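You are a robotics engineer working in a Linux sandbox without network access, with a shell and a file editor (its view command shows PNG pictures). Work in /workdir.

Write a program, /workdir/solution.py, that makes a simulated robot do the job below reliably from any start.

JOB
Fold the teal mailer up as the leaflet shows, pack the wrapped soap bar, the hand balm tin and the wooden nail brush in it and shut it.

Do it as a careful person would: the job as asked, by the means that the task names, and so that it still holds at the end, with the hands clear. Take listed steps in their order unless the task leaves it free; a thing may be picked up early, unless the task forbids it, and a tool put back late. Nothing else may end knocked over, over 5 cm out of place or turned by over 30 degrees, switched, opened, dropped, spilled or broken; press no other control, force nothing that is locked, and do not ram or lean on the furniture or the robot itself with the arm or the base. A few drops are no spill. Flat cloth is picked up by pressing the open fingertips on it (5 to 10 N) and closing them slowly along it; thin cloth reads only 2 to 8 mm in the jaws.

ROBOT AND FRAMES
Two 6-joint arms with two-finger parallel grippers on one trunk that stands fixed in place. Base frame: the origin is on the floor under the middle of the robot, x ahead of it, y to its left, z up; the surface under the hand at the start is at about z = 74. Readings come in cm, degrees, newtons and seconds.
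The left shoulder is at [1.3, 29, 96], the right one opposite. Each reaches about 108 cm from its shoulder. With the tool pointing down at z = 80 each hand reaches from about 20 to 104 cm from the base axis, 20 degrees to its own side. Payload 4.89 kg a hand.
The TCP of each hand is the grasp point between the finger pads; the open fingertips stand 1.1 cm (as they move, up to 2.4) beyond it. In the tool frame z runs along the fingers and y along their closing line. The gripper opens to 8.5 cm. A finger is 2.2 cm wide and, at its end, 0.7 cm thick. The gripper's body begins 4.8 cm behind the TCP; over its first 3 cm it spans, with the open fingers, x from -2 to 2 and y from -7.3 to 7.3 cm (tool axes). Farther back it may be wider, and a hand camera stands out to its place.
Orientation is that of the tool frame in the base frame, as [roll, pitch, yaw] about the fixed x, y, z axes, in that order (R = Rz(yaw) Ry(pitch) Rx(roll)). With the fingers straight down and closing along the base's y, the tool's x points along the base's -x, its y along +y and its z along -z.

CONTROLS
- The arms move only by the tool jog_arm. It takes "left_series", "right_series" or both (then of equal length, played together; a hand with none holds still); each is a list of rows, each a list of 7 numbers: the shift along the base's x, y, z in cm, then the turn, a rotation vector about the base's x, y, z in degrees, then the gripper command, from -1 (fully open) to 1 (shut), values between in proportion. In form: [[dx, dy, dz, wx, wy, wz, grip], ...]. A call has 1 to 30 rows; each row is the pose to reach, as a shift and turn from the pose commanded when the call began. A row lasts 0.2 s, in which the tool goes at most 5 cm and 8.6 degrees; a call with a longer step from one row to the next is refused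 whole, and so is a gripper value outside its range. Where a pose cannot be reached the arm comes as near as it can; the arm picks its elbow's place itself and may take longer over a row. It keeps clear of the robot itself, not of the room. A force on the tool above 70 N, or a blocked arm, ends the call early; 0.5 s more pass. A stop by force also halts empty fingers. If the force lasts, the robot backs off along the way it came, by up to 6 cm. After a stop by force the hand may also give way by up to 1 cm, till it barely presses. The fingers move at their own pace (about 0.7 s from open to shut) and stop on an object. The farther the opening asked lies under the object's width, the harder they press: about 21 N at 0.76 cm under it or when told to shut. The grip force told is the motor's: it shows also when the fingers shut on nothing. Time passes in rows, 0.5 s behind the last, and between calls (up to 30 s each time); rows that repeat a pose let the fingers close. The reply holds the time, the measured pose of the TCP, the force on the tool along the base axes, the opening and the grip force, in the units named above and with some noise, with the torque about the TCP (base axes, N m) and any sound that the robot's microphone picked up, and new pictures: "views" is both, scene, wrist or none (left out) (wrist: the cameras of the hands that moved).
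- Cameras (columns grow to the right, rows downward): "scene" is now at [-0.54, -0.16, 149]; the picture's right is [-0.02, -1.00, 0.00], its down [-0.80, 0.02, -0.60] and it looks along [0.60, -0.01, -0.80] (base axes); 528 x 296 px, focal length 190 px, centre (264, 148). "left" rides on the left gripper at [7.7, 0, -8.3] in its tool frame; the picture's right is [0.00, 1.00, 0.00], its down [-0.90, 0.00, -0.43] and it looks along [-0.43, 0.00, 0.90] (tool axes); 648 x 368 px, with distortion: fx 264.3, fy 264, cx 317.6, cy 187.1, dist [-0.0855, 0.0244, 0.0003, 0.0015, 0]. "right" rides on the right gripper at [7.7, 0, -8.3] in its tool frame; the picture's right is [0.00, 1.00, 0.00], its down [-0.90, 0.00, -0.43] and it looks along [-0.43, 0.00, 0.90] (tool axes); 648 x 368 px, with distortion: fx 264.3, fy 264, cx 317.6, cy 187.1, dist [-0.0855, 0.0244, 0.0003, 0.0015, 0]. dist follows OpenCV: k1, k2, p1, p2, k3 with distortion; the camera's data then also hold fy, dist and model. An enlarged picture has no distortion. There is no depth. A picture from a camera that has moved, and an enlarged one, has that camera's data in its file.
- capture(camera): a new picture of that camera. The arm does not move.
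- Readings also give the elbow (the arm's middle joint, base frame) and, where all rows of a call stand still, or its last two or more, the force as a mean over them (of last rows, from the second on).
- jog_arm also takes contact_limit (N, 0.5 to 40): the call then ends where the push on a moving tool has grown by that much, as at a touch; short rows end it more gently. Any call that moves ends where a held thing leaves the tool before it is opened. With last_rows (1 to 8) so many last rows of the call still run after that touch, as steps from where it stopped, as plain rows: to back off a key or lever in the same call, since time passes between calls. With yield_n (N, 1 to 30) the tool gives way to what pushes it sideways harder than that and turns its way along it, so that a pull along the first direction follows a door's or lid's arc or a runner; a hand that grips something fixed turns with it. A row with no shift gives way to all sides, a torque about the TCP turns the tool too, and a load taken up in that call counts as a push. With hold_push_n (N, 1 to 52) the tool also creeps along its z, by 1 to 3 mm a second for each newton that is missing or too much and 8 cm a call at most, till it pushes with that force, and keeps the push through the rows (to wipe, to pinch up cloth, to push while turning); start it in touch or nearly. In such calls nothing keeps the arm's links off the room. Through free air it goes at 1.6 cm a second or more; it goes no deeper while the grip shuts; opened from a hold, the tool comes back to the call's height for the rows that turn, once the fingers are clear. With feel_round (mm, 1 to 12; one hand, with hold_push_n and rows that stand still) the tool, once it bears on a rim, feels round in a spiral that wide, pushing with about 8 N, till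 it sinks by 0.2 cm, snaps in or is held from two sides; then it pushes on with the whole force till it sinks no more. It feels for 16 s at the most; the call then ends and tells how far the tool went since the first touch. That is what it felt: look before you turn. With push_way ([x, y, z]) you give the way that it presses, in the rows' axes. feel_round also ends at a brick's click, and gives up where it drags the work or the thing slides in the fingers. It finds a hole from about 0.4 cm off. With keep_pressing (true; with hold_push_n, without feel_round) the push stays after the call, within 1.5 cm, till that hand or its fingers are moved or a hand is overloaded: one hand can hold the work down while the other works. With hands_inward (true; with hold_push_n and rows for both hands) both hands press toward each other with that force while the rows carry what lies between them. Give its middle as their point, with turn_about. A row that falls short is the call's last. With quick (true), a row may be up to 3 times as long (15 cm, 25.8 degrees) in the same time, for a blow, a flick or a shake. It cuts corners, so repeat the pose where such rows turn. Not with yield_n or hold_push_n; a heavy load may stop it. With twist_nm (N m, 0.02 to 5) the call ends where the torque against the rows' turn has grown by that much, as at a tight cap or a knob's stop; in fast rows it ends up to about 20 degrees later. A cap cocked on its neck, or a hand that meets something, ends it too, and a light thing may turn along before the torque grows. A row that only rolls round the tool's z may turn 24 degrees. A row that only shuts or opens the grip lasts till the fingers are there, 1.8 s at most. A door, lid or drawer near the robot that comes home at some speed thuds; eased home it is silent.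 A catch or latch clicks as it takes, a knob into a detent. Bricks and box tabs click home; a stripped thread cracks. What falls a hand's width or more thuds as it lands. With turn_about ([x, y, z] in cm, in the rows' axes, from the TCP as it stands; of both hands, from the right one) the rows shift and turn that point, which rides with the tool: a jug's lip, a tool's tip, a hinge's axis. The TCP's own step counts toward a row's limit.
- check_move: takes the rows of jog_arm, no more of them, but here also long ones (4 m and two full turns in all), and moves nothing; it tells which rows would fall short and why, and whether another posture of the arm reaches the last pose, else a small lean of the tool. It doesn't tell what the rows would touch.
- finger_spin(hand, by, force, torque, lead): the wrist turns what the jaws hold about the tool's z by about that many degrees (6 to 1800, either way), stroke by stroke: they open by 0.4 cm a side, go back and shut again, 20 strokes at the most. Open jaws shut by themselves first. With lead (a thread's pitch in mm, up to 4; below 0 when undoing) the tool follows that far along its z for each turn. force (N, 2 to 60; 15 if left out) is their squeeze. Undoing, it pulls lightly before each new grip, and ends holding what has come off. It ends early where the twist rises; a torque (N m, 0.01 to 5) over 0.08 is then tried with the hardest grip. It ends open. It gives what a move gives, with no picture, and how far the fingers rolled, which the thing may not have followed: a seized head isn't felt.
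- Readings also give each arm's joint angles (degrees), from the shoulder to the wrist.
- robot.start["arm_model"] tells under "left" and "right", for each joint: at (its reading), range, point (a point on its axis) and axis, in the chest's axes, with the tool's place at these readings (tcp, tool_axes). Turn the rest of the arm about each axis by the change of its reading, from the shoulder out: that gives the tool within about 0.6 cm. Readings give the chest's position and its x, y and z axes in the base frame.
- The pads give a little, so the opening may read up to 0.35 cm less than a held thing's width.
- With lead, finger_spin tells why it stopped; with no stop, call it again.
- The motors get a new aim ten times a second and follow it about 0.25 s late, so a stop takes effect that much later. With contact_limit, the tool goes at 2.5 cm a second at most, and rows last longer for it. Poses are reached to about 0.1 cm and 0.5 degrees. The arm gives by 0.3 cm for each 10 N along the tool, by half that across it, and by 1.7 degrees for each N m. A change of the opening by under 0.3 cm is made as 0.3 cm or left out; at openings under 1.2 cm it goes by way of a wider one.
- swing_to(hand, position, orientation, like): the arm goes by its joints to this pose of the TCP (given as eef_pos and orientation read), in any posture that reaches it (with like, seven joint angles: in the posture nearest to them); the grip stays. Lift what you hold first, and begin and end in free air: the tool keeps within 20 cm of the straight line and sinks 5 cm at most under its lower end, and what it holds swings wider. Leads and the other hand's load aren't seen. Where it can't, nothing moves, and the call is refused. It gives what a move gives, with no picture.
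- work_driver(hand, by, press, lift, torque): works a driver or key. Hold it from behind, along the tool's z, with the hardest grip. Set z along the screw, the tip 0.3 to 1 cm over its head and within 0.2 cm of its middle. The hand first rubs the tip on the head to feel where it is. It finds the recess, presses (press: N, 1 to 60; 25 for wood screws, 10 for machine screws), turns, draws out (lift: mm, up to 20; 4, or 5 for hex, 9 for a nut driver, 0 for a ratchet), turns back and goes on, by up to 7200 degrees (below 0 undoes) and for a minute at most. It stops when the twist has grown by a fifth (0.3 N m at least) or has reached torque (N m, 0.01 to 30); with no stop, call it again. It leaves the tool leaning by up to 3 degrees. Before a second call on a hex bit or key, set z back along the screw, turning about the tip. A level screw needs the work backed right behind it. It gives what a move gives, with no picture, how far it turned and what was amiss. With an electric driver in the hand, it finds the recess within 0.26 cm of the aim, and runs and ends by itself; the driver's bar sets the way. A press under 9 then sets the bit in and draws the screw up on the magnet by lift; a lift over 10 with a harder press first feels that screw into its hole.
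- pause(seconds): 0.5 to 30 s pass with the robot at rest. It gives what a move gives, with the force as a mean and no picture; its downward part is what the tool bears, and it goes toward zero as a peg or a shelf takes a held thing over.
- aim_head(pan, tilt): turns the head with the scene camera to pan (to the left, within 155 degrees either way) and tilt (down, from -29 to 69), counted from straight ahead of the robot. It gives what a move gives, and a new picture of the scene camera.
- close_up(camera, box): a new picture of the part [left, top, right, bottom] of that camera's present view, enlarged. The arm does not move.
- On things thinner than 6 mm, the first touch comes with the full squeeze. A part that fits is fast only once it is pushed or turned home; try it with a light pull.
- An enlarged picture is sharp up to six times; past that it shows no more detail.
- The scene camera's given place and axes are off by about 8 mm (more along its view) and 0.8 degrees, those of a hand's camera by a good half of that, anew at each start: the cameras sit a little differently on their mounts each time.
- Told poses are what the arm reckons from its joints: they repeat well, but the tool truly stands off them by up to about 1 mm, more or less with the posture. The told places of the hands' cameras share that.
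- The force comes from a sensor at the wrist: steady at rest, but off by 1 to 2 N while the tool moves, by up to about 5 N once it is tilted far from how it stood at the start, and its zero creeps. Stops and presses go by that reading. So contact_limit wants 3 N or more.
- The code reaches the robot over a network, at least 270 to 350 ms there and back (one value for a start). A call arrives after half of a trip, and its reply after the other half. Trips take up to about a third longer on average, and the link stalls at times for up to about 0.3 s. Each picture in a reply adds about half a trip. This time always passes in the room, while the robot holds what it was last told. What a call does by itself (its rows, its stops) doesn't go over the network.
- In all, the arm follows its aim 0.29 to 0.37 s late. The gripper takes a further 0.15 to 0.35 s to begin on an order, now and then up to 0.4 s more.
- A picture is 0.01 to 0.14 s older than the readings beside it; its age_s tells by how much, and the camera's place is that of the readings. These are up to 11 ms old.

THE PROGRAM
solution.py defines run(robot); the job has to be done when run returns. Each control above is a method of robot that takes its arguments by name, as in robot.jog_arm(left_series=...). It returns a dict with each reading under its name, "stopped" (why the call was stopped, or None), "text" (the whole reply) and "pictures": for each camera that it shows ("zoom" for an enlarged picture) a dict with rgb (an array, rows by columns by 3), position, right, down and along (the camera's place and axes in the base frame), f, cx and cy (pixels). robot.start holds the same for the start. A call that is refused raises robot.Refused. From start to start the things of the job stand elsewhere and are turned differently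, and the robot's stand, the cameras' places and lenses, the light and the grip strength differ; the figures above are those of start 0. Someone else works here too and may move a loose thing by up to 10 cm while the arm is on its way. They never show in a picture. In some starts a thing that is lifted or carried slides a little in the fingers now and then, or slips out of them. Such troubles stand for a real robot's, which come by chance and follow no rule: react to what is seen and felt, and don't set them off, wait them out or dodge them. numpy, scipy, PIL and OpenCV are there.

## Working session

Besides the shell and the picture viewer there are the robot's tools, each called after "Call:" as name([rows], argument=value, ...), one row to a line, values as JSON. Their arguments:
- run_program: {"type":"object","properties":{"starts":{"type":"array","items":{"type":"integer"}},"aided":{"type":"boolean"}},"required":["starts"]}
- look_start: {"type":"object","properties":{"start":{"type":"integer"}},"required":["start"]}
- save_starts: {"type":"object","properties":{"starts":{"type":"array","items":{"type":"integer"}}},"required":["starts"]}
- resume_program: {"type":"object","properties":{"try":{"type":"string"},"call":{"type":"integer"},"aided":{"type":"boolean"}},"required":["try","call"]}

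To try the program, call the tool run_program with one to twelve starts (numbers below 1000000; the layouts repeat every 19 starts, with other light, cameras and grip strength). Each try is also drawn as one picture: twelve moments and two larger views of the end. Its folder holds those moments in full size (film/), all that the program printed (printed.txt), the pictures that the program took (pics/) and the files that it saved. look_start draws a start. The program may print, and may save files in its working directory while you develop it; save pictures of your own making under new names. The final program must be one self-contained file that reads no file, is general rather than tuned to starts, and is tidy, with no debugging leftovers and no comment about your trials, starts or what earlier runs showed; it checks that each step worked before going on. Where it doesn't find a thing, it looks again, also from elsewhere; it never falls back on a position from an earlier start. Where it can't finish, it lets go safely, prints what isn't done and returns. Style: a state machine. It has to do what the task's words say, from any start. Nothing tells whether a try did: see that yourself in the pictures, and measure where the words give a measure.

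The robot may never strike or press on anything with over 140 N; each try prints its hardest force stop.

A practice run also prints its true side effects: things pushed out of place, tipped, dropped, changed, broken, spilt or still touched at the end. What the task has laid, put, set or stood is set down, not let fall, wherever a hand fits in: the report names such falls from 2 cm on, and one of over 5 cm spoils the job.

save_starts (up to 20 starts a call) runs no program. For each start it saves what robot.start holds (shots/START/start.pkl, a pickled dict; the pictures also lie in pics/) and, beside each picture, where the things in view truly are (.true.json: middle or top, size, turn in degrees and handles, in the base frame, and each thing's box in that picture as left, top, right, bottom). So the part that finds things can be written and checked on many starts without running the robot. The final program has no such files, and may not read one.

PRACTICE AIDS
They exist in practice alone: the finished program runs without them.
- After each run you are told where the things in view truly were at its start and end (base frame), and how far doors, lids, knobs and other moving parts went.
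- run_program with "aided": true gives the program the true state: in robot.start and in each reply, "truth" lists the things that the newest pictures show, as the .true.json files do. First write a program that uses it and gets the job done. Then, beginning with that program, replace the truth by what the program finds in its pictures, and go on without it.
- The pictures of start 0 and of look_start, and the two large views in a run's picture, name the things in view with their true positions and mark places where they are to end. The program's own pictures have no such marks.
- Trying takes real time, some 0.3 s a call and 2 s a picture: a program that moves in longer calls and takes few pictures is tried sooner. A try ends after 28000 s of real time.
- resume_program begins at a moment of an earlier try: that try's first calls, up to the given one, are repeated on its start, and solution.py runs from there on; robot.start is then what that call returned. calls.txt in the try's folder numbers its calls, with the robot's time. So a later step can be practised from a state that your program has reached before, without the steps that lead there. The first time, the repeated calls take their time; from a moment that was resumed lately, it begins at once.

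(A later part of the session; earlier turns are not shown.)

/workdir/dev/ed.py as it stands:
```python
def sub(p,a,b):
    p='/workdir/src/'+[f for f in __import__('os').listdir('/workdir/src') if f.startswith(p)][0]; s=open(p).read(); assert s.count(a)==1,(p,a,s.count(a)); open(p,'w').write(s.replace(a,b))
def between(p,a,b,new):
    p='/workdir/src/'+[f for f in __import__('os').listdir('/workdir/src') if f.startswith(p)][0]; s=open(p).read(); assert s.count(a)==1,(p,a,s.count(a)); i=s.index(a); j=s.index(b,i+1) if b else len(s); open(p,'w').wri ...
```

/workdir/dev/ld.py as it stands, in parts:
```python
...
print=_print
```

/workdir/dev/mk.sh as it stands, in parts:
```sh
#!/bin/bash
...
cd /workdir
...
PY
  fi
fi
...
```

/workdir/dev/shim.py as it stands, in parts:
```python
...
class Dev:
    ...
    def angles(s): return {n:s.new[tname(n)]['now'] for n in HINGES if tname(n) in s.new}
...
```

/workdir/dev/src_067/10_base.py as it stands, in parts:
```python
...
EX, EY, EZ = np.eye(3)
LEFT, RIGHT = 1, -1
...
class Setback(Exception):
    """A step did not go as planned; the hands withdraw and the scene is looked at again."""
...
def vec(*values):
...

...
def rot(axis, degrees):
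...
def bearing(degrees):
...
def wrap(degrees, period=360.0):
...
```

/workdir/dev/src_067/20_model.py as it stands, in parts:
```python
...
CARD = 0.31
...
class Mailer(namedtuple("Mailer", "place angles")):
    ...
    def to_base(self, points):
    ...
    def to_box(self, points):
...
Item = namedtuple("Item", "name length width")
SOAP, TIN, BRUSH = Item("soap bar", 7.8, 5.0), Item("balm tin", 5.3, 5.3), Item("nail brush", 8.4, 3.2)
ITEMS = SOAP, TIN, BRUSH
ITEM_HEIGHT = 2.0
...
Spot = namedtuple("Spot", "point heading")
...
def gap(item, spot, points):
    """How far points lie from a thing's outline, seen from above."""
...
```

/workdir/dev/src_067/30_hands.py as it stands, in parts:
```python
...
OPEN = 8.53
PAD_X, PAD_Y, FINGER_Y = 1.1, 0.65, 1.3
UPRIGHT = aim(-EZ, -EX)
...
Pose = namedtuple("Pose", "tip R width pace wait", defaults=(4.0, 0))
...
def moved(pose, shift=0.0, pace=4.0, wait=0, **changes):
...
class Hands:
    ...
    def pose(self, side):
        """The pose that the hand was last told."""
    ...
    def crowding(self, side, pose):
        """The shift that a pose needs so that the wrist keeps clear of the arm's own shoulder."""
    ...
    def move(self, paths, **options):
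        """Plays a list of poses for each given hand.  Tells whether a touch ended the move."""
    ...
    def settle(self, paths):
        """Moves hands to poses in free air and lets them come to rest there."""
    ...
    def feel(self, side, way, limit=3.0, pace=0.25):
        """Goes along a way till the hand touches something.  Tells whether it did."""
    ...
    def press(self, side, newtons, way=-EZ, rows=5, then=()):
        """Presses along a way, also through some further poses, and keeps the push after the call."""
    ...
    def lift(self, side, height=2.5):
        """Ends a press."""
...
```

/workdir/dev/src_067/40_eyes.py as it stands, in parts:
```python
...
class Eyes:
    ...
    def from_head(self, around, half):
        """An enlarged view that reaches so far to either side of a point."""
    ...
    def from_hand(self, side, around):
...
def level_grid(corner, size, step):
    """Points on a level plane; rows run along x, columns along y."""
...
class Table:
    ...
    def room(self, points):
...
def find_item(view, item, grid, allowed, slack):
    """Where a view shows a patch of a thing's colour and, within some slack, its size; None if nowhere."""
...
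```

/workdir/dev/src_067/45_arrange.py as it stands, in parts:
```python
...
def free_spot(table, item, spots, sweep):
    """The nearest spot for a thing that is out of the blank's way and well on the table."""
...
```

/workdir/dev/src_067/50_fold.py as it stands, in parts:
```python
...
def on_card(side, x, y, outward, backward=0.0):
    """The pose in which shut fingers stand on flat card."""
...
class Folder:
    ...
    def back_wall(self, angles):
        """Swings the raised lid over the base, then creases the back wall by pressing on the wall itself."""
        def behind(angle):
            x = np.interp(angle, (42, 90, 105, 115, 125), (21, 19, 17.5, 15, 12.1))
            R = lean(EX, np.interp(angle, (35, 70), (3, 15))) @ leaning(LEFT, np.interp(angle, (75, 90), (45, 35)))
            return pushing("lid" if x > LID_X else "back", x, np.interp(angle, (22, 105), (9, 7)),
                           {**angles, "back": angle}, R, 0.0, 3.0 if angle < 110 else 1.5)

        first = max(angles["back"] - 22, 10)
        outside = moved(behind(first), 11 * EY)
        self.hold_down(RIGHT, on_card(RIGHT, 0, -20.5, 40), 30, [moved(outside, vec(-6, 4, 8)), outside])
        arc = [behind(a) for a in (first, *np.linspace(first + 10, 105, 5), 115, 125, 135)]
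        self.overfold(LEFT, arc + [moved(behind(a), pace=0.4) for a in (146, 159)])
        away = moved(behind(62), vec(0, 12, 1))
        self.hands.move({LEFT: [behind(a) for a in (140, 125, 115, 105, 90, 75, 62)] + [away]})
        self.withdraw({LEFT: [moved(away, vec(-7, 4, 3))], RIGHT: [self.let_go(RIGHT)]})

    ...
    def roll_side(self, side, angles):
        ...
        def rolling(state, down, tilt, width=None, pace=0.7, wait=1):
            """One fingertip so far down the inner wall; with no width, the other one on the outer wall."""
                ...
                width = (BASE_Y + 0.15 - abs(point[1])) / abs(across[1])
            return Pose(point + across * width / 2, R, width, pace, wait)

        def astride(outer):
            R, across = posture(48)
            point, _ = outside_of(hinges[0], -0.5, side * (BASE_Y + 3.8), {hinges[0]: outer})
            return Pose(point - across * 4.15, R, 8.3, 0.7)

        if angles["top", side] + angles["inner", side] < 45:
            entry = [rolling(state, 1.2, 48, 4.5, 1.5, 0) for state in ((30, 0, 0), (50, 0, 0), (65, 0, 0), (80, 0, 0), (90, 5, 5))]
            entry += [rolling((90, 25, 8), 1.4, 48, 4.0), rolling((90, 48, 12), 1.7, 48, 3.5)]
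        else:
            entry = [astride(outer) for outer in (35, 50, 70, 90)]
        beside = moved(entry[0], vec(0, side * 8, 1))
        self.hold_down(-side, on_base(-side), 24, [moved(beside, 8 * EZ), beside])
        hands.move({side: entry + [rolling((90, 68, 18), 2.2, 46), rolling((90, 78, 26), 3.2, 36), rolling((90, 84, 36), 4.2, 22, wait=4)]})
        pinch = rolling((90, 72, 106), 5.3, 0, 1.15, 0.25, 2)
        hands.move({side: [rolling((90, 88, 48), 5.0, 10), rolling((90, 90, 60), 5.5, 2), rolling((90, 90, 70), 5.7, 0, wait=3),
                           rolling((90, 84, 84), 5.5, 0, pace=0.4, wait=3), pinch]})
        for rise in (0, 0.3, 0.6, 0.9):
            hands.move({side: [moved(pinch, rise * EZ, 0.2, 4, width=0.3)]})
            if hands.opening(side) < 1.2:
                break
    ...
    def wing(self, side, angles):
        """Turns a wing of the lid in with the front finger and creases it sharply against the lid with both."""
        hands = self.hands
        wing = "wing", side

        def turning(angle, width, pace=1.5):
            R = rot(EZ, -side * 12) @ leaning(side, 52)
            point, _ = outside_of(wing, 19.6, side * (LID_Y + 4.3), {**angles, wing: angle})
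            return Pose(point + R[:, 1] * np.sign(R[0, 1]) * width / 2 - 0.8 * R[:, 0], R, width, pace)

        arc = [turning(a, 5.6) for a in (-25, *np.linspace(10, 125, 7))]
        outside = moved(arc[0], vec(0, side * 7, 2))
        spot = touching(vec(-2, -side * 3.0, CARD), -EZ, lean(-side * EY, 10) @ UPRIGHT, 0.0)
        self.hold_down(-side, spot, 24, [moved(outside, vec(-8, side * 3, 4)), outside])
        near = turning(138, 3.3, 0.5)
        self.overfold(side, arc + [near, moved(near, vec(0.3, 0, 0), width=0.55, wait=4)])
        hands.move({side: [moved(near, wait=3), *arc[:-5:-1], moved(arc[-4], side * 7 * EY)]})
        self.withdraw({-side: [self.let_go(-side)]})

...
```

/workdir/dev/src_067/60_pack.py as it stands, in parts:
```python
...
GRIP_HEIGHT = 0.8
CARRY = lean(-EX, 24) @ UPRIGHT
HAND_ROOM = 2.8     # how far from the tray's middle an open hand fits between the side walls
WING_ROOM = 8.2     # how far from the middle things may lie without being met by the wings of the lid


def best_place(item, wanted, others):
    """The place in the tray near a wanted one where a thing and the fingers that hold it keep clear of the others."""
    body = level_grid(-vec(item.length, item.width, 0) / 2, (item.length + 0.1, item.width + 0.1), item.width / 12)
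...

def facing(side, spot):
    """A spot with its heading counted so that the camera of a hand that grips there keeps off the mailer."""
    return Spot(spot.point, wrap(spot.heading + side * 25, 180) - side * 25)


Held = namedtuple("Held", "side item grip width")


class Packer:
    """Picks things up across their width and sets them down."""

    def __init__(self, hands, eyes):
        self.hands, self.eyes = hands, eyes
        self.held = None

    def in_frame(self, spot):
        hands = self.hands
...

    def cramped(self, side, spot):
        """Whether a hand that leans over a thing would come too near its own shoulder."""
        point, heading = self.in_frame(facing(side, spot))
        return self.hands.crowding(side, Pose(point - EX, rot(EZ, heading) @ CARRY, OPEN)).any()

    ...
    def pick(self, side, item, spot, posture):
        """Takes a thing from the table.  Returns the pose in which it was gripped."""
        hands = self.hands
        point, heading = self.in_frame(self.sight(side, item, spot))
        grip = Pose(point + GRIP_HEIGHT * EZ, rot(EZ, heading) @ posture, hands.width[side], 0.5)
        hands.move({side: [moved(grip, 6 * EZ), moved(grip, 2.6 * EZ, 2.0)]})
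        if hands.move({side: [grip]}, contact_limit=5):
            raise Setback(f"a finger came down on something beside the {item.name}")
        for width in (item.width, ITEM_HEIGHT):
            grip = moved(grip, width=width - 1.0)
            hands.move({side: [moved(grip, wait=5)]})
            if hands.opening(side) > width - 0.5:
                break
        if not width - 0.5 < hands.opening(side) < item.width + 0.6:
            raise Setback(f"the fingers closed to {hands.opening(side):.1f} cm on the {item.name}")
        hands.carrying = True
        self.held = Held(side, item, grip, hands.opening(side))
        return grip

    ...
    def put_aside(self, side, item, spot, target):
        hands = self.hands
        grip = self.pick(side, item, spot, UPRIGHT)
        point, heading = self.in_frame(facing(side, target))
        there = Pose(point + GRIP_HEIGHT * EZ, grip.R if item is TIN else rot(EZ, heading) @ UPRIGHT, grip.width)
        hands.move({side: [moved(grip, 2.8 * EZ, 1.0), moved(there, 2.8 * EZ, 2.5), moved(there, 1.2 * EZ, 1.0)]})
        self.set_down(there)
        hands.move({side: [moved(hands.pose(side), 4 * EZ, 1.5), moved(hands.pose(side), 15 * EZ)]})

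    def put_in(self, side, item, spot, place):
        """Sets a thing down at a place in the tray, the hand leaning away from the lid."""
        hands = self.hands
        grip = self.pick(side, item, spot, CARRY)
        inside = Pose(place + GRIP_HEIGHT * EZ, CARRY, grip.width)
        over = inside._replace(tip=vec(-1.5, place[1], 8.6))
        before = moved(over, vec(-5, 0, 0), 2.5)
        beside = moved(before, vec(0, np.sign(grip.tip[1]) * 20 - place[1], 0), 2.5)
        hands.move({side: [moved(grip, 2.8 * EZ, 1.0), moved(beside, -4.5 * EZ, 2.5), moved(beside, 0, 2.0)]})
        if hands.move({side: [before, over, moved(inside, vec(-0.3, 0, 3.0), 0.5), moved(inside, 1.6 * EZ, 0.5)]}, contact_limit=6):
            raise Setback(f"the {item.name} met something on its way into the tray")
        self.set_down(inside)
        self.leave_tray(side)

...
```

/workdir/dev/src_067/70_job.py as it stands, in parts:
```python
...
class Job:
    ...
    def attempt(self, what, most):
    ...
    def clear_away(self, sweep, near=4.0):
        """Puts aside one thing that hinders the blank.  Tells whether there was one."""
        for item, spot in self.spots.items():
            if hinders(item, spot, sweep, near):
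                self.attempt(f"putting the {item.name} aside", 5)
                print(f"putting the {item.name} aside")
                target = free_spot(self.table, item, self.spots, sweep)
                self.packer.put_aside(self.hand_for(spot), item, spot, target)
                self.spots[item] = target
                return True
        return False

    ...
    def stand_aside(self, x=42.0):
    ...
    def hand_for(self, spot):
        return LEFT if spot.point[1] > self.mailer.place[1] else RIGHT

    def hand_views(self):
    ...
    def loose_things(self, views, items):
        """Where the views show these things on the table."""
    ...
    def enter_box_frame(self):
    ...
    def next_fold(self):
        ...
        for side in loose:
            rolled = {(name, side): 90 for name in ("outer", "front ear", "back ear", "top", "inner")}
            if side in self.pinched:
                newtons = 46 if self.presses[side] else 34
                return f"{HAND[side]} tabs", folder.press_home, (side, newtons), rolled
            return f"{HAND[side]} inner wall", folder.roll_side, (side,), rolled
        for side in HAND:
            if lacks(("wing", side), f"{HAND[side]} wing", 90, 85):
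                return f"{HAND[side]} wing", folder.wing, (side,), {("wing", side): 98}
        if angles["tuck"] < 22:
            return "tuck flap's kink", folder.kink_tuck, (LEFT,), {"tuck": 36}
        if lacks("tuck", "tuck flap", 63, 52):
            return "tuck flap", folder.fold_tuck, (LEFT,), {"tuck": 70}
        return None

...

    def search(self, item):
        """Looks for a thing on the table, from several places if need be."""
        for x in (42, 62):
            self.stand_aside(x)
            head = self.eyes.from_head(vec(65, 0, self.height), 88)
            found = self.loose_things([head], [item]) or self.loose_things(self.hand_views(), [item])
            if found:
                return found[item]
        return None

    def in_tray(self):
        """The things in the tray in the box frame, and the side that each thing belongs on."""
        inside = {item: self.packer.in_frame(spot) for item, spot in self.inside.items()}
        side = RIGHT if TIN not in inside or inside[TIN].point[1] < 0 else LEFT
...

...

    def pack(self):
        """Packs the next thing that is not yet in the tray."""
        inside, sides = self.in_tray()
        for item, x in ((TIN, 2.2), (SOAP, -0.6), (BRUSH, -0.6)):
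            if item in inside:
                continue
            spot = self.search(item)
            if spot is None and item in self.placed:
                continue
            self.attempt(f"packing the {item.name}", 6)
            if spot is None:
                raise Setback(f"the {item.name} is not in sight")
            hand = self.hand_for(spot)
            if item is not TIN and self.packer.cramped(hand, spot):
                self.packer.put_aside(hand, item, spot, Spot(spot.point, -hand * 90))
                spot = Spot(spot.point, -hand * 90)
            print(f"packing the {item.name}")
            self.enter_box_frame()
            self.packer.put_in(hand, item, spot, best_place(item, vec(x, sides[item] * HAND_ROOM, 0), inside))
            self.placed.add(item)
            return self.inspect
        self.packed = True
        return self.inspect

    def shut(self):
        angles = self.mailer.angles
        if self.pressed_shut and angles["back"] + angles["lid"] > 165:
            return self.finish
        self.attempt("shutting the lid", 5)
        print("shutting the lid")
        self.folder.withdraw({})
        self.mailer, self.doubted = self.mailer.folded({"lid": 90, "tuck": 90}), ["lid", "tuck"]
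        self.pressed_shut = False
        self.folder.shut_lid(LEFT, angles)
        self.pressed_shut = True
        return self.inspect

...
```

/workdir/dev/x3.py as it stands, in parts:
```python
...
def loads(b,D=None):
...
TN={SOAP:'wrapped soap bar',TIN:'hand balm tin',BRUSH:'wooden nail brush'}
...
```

```bash
cd /workdir && python3 - <<'E'
import sys; sys.path.insert(0,'dev')
from ed import *
sub('50','''width=0.55, wait=4)''','''width=1.6, wait=4)''')
sub('70','''{("wing", side): 98}''','''{("wing", side): 95}''')
sub('50','''            entry = [rolling(state, 1.2, 48, 4.5, 1.5, 0) for state in ((30, 0, 0), (50, 0, 0), (65, 0, 0), (80, 0, 0), (90, 5, 5))]
''','''            states = (first, 0, 0), (52, 0, 0), (65, 0, 0), (80, 0, 0), (90, 5, 5)
            entry = [rolling(state, 1.2, 48, 4.5, 1.5, 0) for state in states]
''')
sub('50','''        if angles["top", side] + angles["inner", side] < 45:
''','''        first = np.clip(angles["outer", side] - 11, 30, 42)
        if angles["top", side] + angles["inner", side] < 45:
''')
sub('50','''        beside = moved(entry[0], vec(0, side * 8, 1))
''','''        beside = moved(entry[0], vec(0, side * 7, 2))
''')
sub('50','''        outside = moved(behind(first), 11 * EY)
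''','''        outside = moved(behind(first), vec(0, 11, 1.8))
''')
between('60','def facing(side, spot):','Held = namedtuple','''def facing(side, item, spot):
    """A spot with its heading counted so that the camera of a hand that grips there keeps off the mailer."""
    return Spot(spot.point, -side * 70 if item is TIN else wrap(spot.heading + side * 25, 180) - side * 25)


def jaws_for(item):
    return min(OPEN, item.width + 3.2)


def obstacles_round(mailer, spots):
    """The open mailer's tray and lid, and some loose things."""
    return [Obstacle(Item("tray", 14.0, 22.4), Spot(mailer.place[:3], mailer.place[3]), 7.0),
            Obstacle(Item("lid", 7.5, 20.4), Spot(mailer.to_base(3.7 * EX), mailer.place[3]), 20.0),
            *(Obstacle(item, spot, ITEM_HEIGHT) for item, spot in spots.items())]


def room_to_pick(side, item, spot, obstacles):
    """How far a hand that leans over a thing to take it stays from all obstacles."""
    half = jaws_for(item) / 2
    parts = (((-PAD_X, PAD_X), half + FINGER_Y, 0), ((-2, 2), 7.3, 6), ((-5.5, 6, 10), 2.5, 8), ((-4, 4), 4, 14), ((-4, 4), 4, 20))
    points = np.array([(x, y, -back) for xs, wide, back in parts for x in xs for y in np.linspace(-wide, wide, 7)])
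    points = points @ (rot(EZ, facing(side, item, spot).heading) @ CARRY).T + GRIP_HEIGHT * EZ
    return min(gap(shape, where, spot.point + points[points[:, 2] < height + 1]).min() for shape, where, height in obstacles)


def way_out(side, item, spot, obstacles, table):
    """The shortest way along which a thing can be drawn off the obstacles to where a hand fits round it."""
    for way in (length * bearing(heading) for length in (4, 6, 9, 12, 16, 20) for heading in range(0, 360, 30)):
        track = spot.point + np.linspace(0, 1, 6)[:, None] * way
        gaps = np.array([gap(shape, where, track) for shape, where, _ in obstacles])
        if (np.all(gaps >= np.minimum(gaps[:, :1], 6) - 0.1) and table.room(track[-1:])[0] > 7 and track[-1, 0] > table.front + 6
                and room_to_pick(side, item, Spot(track[-1], spot.heading), obstacles) > 3):
            return way
    raise Setback(f"there is no room to take the {item.name}")


''')
sub('60','''Held = namedtuple("Held", "side item grip width")


class Packer''','''class Packer''')
sub('60','''WING_ROOM = 8.2     # how far from the middle things may lie without being met by the wings of the lid
''','''WING_ROOM = 8.2     # how far from the middle things may lie without being met by the wings of the lid

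Obstacle = namedtuple("Obstacle", "shape spot height")
Held = namedtuple("Held", "side item grip width")
''')
between('60','    def cramped(self','        hands.move({side: [moved(grip, 6 * EZ)','''    def cramped(self, side, item, spot):
        """Whether a hand that leans over a thing would come too near its own shoulder."""
        point, heading = self.in_frame(facing(side, item, spot))
        return self.hands.crowding(side, Pose(point - EX, rot(EZ, heading) @ CARRY, OPEN)).any()

    def sight(self, side, item, spot):
        """Goes above a thing and measures where it lies."""
        spot = facing(side, item, spot)
        point, heading = self.in_frame(spot)
        self.hands.settle({side: [Pose(point + 15 * EZ, rot(EZ, heading) @ UPRIGHT, jaws_for(item))]})
        view = self.eyes.from_hand(side, spot.point)
        seen = find_item(view, item, level_grid(spot.point - vec(17, 17, 0), (34, 34), 0.125), True, 1.3)
        turned = 0 if seen is None or item is TIN else wrap(seen.heading - spot.heading, 180)
        if seen is None or np.linalg.norm(seen.point - spot.point) > 4 or abs(turned) > 25:
            raise Setback(f"the {item.name} is not where it was seen")
        return Spot(seen.point, spot.heading + turned)

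    def pick(self, side, item, spot, posture):
        """Takes a thing from the table.  Returns the pose in which it was gripped."""
        hands = self.hands
        point, heading = self.in_frame(self.sight(side, item, spot))
        grip = Pose(point + GRIP_HEIGHT * EZ, rot(EZ, heading) @ posture, jaws_for(item), 0.5)
''')
sub('60','''self.in_frame(facing(side, target))''','''self.in_frame(facing(side, item, target))''')
sub('60','''    def put_in(self, side''','''    def draw_off(self, side, spot, way):
        """Slides a thing along a way with the shut fingers on its top, the hand leaning away from the mailer."""
        hands = self.hands
        (x, y, _), _ = self.in_frame(spot)
        top = moved(on_card(side, x, y, 35, np.interp(x, (-9, 9), (-25, 0))), (ITEM_HEIGHT - CARD) * EZ)
        hands.move({side: [moved(top, vec(0, side * 8, 14)), moved(top, vec(0, 0, 5), 2.0), moved(top, EZ, 1.0, 1)]})
        if not hands.feel(side, -1.8 * EZ):
            raise Setback("a thing's top was not felt")
        hands.press(side, 7, then=[moved(hands.pose(side), way @ hands.axes, 0.6)])
        hands.lift(side)
        hands.move({side: [moved(hands.pose(side), vec(0, side * 5, 12))]})

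    def put_in(self, side''')
sub('60','''        beside = moved(before, vec(0, np.sign(grip.tip[1]) * 20 - place[1], 0), 2.5)
        hands.move({side: [moved(grip, 2.8 * EZ, 1.0), moved(beside, -4.5 * EZ, 2.5), moved(beside, 0, 2.0)]})
''','''        beside = moved(before, vec(0, side * 20 - place[1], 0), 2.5)
        lifted = moved(grip, 2.8 * EZ, 1.0)
        clear = moved(lifted, side * max(0, 20 - side * grip.tip[1]) * EY, 2.5)
        hands.move({side: [lifted, clear, moved(beside, -4.5 * EZ, 2.5), moved(beside, 0, 2.0)]})
''')
between('70','    def search(self','    def in_tray','''    def search(self, item):
        """Where things lie on the table.  It looks from several places till one of them is found."""
        for x in (42, 62):
            self.stand_aside(x)
            found = self.loose_things([self.eyes.from_head(vec(65, 0, self.height), 88)], ITEMS)
            if item not in found:
                found = {**self.loose_things(self.hand_views(), ITEMS), **found}
            if item in found:
                break
        self.enter_box_frame()
        return found

''')
between('70','            spot = self.search(item)','            self.placed.add(item)','''            others = self.search(item)
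            spot = others.pop(item, None)
            if spot is None and item in self.placed:
                continue
            self.attempt(f"packing the {item.name}", 9)
            if spot is None:
                raise Setback(f"the {item.name} is not in sight")
            hand, obstacles = self.hand_for(spot), obstacles_round(self.mailer, others)
            if room_to_pick(hand, item, spot, obstacles) < 0.8:
                print(f"drawing the {item.name} into the open")
                self.packer.draw_off(hand, spot, way_out(hand, item, spot, obstacles, self.table))
                return self.inspect
            if item is not TIN and self.packer.cramped(hand, item, spot):
                self.packer.put_aside(hand, item, spot, Spot(spot.point, -hand * 90))
                spot = Spot(spot.point, -hand * 90)
            print(f"packing the {item.name}")
            self.packer.put_in(hand, item, spot, best_place(item, vec(x, sides[item] * HAND_ROOM, 0), inside))
''')
sub('70','''        return LEFT if spot.point[1] > self.mailer.place[1] else RIGHT
''','''        return LEFT if spot.point[1] > self.mailer.place[1] else RIGHT
''')
E
cat > dev/t21.py <<'E'
exec(open('/workdir/dev/ld.py').read())
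for d in sorted(glob.glob('/workdir/runs/06[567]*')):
    out=[]
    for f in sorted(glob.glob(d+'/state_*_pack.pkl')):
        job,name,n,T=loads(open(f,'rb').read())
        spots={i:Spot(vec(*T[TN[i]]['centre'][:2],74),T[TN[i]]['yaw']) for i in ITEMS if T[TN[i]]['centre'][2]<75.1}
        for i in (TIN,SOAP,BRUSH):
            if i in spots:
                s=spots.pop(i); h=job.hand_for(s); ob=obstacles_round(job.mailer,spots); r=room_to_pick(h,i,s,ob)
                if r<2.5: out.append(f'{n} {i.name[:4]} {job.mailer.to_box(s.point)[:2].round()} h{s.heading:.0f} r={r:.1f} way={way_out(h,i,s,ob,job.table)[:2]}')
                break
    if out: print(os.path.basename(d),out)
E
python3 dev/t21.py
```

```text
066_start3 ['287 balm [ -4. -33.] h169 r=1.3 way=[0. 4.]']
```

```bash
cd /workdir && python3 - <<'E'
import sys; sys.path.insert(0,'dev')
from ed import *
between('60','    def sight(self','        grip = Pose(point + GRIP','''    def sight(self, side, item, spot):
        """Goes above a thing and measures where it lies."""
        point, heading = self.in_frame(facing(side, item, spot))
        self.hands.settle({side: [Pose(point + 21 * EZ, rot(EZ, heading) @ UPRIGHT, jaws_for(item))]})
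        view = self.eyes.from_hand(side, spot.point)
        seen = find_item(view, item, level_grid(spot.point - vec(17, 17, 0), (34, 34), 0.125), True, 1.3)
        if seen is None:
            raise Setback(f"the {item.name} is not where it was seen")
        return seen

    def pick(self, side, item, spot, posture):
        """Takes a sighted thing from the table.  Returns the pose in which it was gripped."""
        hands = self.hands
        point, heading = self.in_frame(facing(side, item, spot))
''')
sub('60','''        hands.move({side: [moved(grip, 6 * EZ), moved(grip, 2.6 * EZ, 2.0)]})
''','''        hands.move({side: [moved(grip, 15 * EZ), moved(grip, 6 * EZ), moved(grip, 2.6 * EZ, 2.0)]})
''')
sub('70','''                target = free_spot(self.table, item, self.spots, sweep)
                self.packer.put_aside(self.hand_for(spot), item, spot, target)
''','''                hand, target = self.hand_for(spot), free_spot(self.table, item, self.spots, sweep)
                self.packer.put_aside(hand, item, self.packer.sight(hand, item, spot), target)
''')
between('70','    def pack(self):','    def shut(self)','''    def pack(self):
        """Packs the next thing that is not yet in the tray."""
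        inside, sides = self.in_tray()
        for item, x in ((TIN, 2.2), (SOAP, -0.6), (BRUSH, -0.6)):
            if item in inside:
                continue
            others = self.search(item)
            spot = others.pop(item, None)
            if spot is None and item in self.placed:
                continue
            self.attempt(f"packing the {item.name}", 9)
            if spot is None:
                raise Setback(f"the {item.name} is not in sight")
            hand = self.hand_for(spot)
            spot = self.packer.sight(hand, item, spot)
            if self.make_ready(hand, item, spot, obstacles_round(self.mailer, others)):
                print(f"packing the {item.name}")
                self.packer.put_in(hand, item, spot, best_place(item, vec(x, sides[item] * HAND_ROOM, 0), inside))
                self.placed.add(item)
            return self.inspect
        self.packed = True
        return self.inspect

    def make_ready(self, hand, item, spot, obstacles):
        """Tells whether a leaning hand can take a thing as it lies; if not, the thing is shifted or turned."""
        if room_to_pick(hand, item, spot, obstacles) < 0.8:
            print(f"drawing the {item.name} into the open")
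            self.packer.draw_off(hand, spot, way_out(hand, item, spot, obstacles, self.table))
        elif item is not TIN and self.packer.cramped(hand, item, spot):
            print(f"turning the {item.name}")
            self.packer.put_aside(hand, item, spot, Spot(spot.point, -hand * 90))
        else:
            return True
        return False

''')
E
cat > dev/hook.py <<'E'
def until(job,D,state): return job.attempts["getting over setbacks"]>6
def hook(job,D,state):
    def shove(item,x,y):
        spot=job.search(item)[item]; hand=job.hand_for(spot); spot=job.packer.sight(hand,item,spot)
        job.packer.draw_off(hand,spot,job.mailer.to_base(vec(x,y,0))-spot.point)
        job.search(item); t=D.T[TN[item]]; print('shoved',item.name,(x,y),job.mailer.to_box(vec(*t['centre'])),t['yaw'])
    shove(TIN,-11,-20); shove(TIN,-10.5,-5)
    shove(SOAP,5,15.5)
    shove(BRUSH,2,-15.5)
    return job.inspect
E
ls runs/067_start13/state_*peek* | head -1; n=$(ls runs/067_start13/state_*peek* | head -1 | sed 's/.*state_0*\([0-9]*\)_.*/\1/'); dev/mk.sh dev 067_start13 $n
```

```text
runs/067_start13/state_0273_peek.pkl
/workdir/runs/067_start13/state_0273_peek.pkl
1957 solution.py
```

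Call:
resume_program(try="067_start13", call=273, aided=true)

```text
start 13: the program ran to its end; ended at 1263 s after 189 calls; force stops 0; side effects: none; picture: runs/068_start13/film.png
truly, at the start (base frame, cm): teal mailer middle [56.0, -1.5, 74.1], turned -71.0 degrees; wrapped soap bar middle [63.8, 40.4, 75.0], turned -165.0 degrees; teal mailer inside top [56.4, -1.4, 74.3], turned -71.0 degrees; hand balm tin middle [49.2, -31.7, 74.9], turned -118.0 degrees; wooden nail brush middle [77.4, -23.3, 75.0], turned -49.0 degrees; teal mailer left back ear middle [61.0, 14.4, 74.1], turned to 0.0 degrees (shut 90.0, open 0.0); teal mailer left lid wing middle [70.9, 16.3, 74.1], turned to 0.0 degrees (shut 90.0, open 0.0); teal mailer left inner wall middle [49.2, 18.6, 74.1], turned to 0.0 degrees (shut 90.0, open 0.0); teal mailer left wall top middle [50.4, 15.3, 74.1], turned to 0.0 degrees (shut 90.0, open 0.0); teal mailer left outer wall middle [51.5, 11.9, 74.1], turned to 0.0 degrees (shut 90.0, open 0.0); teal mailer right inner wall middle [62.8, -21.6, 74.1], turned to 0.0 degrees (shut 90.0, open 0.0); leaflet middle [97.0, -29.0, 87.3], turned -83.0 degrees; teal mailer right wall top middle [61.7, -18.2, 74.1], turned to 0.0 degrees (shut 90.0, open 0.0); teal mailer lid middle [74.6, 4.8, 74.1], turned to -0.0 degrees (shut 90.0, open 0.0); teal mailer back wall middle [65.4, 1.7, 74.1], turned to -0.0 degrees (shut 90.0, open 0.0); teal mailer right outer wall middle [60.5, -14.8, 74.1], turned to 0.0 degrees (shut 90.0, open 0.0)
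truly, at the end (base frame, cm): teal mailer left wall top middle [58.1, 13.6, 80.6], turned to 92.8 degrees (shut 90.0, open 0.0); teal mailer right wall top middle [58.3, -7.5, 80.6], turned to 93.5 degrees (shut 90.0, open 0.0); teal mailer left outer wall middle [58.1, 13.9, 77.4], turned to 89.6 degrees (shut 90.0, open 0.0); teal mailer right outer wall middle [58.3, -7.8, 77.4], turned to 89.6 degrees (shut 90.0, open 0.0); teal mailer left inner wall middle [58.1, 13.2, 77.4], turned to 86.6 degrees (shut 90.0, open 0.0); teal mailer left lid wing middle [58.1, 12.4, 78.0], turned to 98.5 degrees (shut 90.0, open 0.0); teal mailer right inner wall middle [58.3, -7.1, 77.4], turned to 85.9 degrees (shut 90.0, open 0.0); teal mailer right lid wing middle [58.2, -6.2, 78.0], turned to 101.1 degrees (shut 90.0, open 0.0)
truly, parts that move: teal mailer left back ear turns from 90 (shut) to 0 (open) degrees: 0 at the start, -43.8 to 152.7 on the way, 89.6 at the end; teal mailer left lid wing turns from 90 (shut) to 0 (open) degrees: 0 at the start, -14.9 to 171.9 on the way, 98.5 at the end; teal mailer left inner wall turns from 90 (shut) to 0 (open) degrees: 0 at the start, 0 to 109.7 on the way, 86.6 at the end; teal mailer left wall top turns from 90 (shut) to 0 (open) degrees: 0 at the start, 0 to 99.3 on the way, 92.8 at the end; teal mailer left outer wall turns from 90 (shut) to 0 (open) degrees: 0 at the start, 0 to 92.4 on the way, 89.6 at the end; teal mailer right inner wall turns from 90 (shut) to 0 (open) degrees: 0 at the start, 0 to 109 on the way, 85.9 at the end; teal mailer right wall top turns from 90 (shut) to 0 (open) degrees: 0 at the start, -0.4 to 99.1 on the way, 93.5 at the end; teal mailer lid turns from 90 (shut) to 0 (open) degrees: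 -0 at the start, -1.3 to 91 on the way, 91 at the end
```

```bash
cd /workdir; grep -v "^    see\|peek$\|make_room$\|None true" runs/068*/log.txt | cut -c1-170
```

```text
    item balm tin [ 49.19 -31.44] 0 true [49.2, -31.7, 74.9] -118.0
shoved balm tin (-11, -20) [-10.94 -20.31   0.96] -118.0
    item balm tin [ 47.44 -17.19] 0 true [47.5, -17.4, 74.9] -118.0
shoved balm tin (-10.5, -5) [-10.35  -5.31   0.96] -118.0
    item soap bar [64.11 40.37] 15 true [63.8, 40.4, 75.0] -165.0
shoved soap bar (5, 15.5) [ 4.92 15.7   1.06] -126.0
    item nail brush [ 77.52 -23.32] -49 true [77.4, -23.3, 75.0] -49.0
shoved nail brush (2, -15.5) [  2.02 -15.67   1.06] -49.0
[329 t=908] pack
    item balm tin [47.75 -2.19] 0 true [47.9, -2.4, 74.9] -118.0
drawing the balm tin into the open
[345 t=948] pack
    item balm tin [ 47.81 -11.19] 0 true [47.9, -11.4, 74.9] -118.0
packing the balm tin
    item balm tin [60.67  0.11] 0 true [60.4, 0.2, 75.2] 172.0
pushing the balm tin to the side
    item balm tin [60.67 -2.64] 0 true [60.5, -2.4, 75.2] 173.0
[370 t=1019] pack
    item soap bar [63.22 18.91] 54 true [62.9, 18.8, 75.0] -126.0
drawing the soap bar into the open
    item balm tin [60.67 -2.64] 0 true [60.5, -2.4, 75.2] 173.0
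[385 t=1055] pack
    item soap bar [69.2  29.23] 54 true [68.9, 29.1, 75.0] -126.0
packing the soap bar
    item soap bar [57.56  5.72] 0 true [57.3, 5.8, 75.3] -179.0
    item balm tin [60.81 -2.66] 0 true [60.5, -2.4, 75.2] 173.0
pushing the soap bar to the side
    item soap bar [57.56  8.47] 0 true [57.3, 8.5, 75.3] -179.0
    item balm tin [60.61 -2.52] 0 true [60.5, -2.4, 75.2] 173.0
[410 t=1124] pack
    item nail brush [ 60.5  -12.67] -49 true [60.4, -12.6, 75.0] -49.0
drawing the nail brush into the open
    item soap bar [57.55  8.48] 0 true [57.3, 8.5, 75.3] -179.0
    item balm tin [60.67 -2.58] 0 true [60.5, -2.4, 75.2] 173.0
[425 t=1160] pack
    item nail brush [ 54.6  -22.88] -58 true [54.5, -22.9, 75.0] -58.0
packing the nail brush
    item soap bar [57.56  8.48] 0 true [57.3, 8.5, 75.3] -179.0
    item balm tin [60.63 -2.5 ] 0 true [60.5, -2.4, 75.2] 173.0
    item nail brush [57.74  2.29] 0 true [57.5, 2.4, 75.3] 1.0
[443 t=1212] pack
[447 t=1216] shut
shutting the lid
[461 t=1257] shut
[461 t=1257] finish
done: the mailer is folded, packed and shut
```

```bash
cd /workdir && ls runs | tail -3 && echo 'def until(job,D,state): return job.attempts["getting over setbacks"]>6' > dev/hook.py && dev/mk.sh dev && diff <(cat dev/src_067/5*) <(cat src/5*)
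```

```text
067_start27
067_start30
068_start13
1948 solution.py
183c183
<         outside = moved(behind(first), 11 * EY)
---
>         outside = moved(behind(first), vec(0, 11, 1.8))
285a286
>         first = np.clip(angles["outer", side] - 11, 30, 42)
287c288,289
<             entry = [rolling(state, 1.2, 48, 4.5, 1.5, 0) for state in ((30, 0, 0), (50, 0, 0), (65, 0, 0), (80, 0, 0), (90, 5, 5))]
---
>             states = (first, 0, 0), (52, 0, 0), (65, 0, 0), (80, 0, 0), (90, 5, 5)
>             entry = [rolling(state, 1.2, 48, 4.5, 1.5, 0) for state in states]
291c293
<         beside = moved(entry[0], vec(0, side * 8, 1))
---
>         beside = moved(entry[0], vec(0, side * 7, 2))
329c331
<         self.overfold(side, arc + [near, moved(near, vec(0.3, 0, 0), width=0.55, wait=4)])
---
>         self.overfold(side, arc + [near, moved(near, vec(0.3, 0, 0), width=1.6, wait=4)])
```

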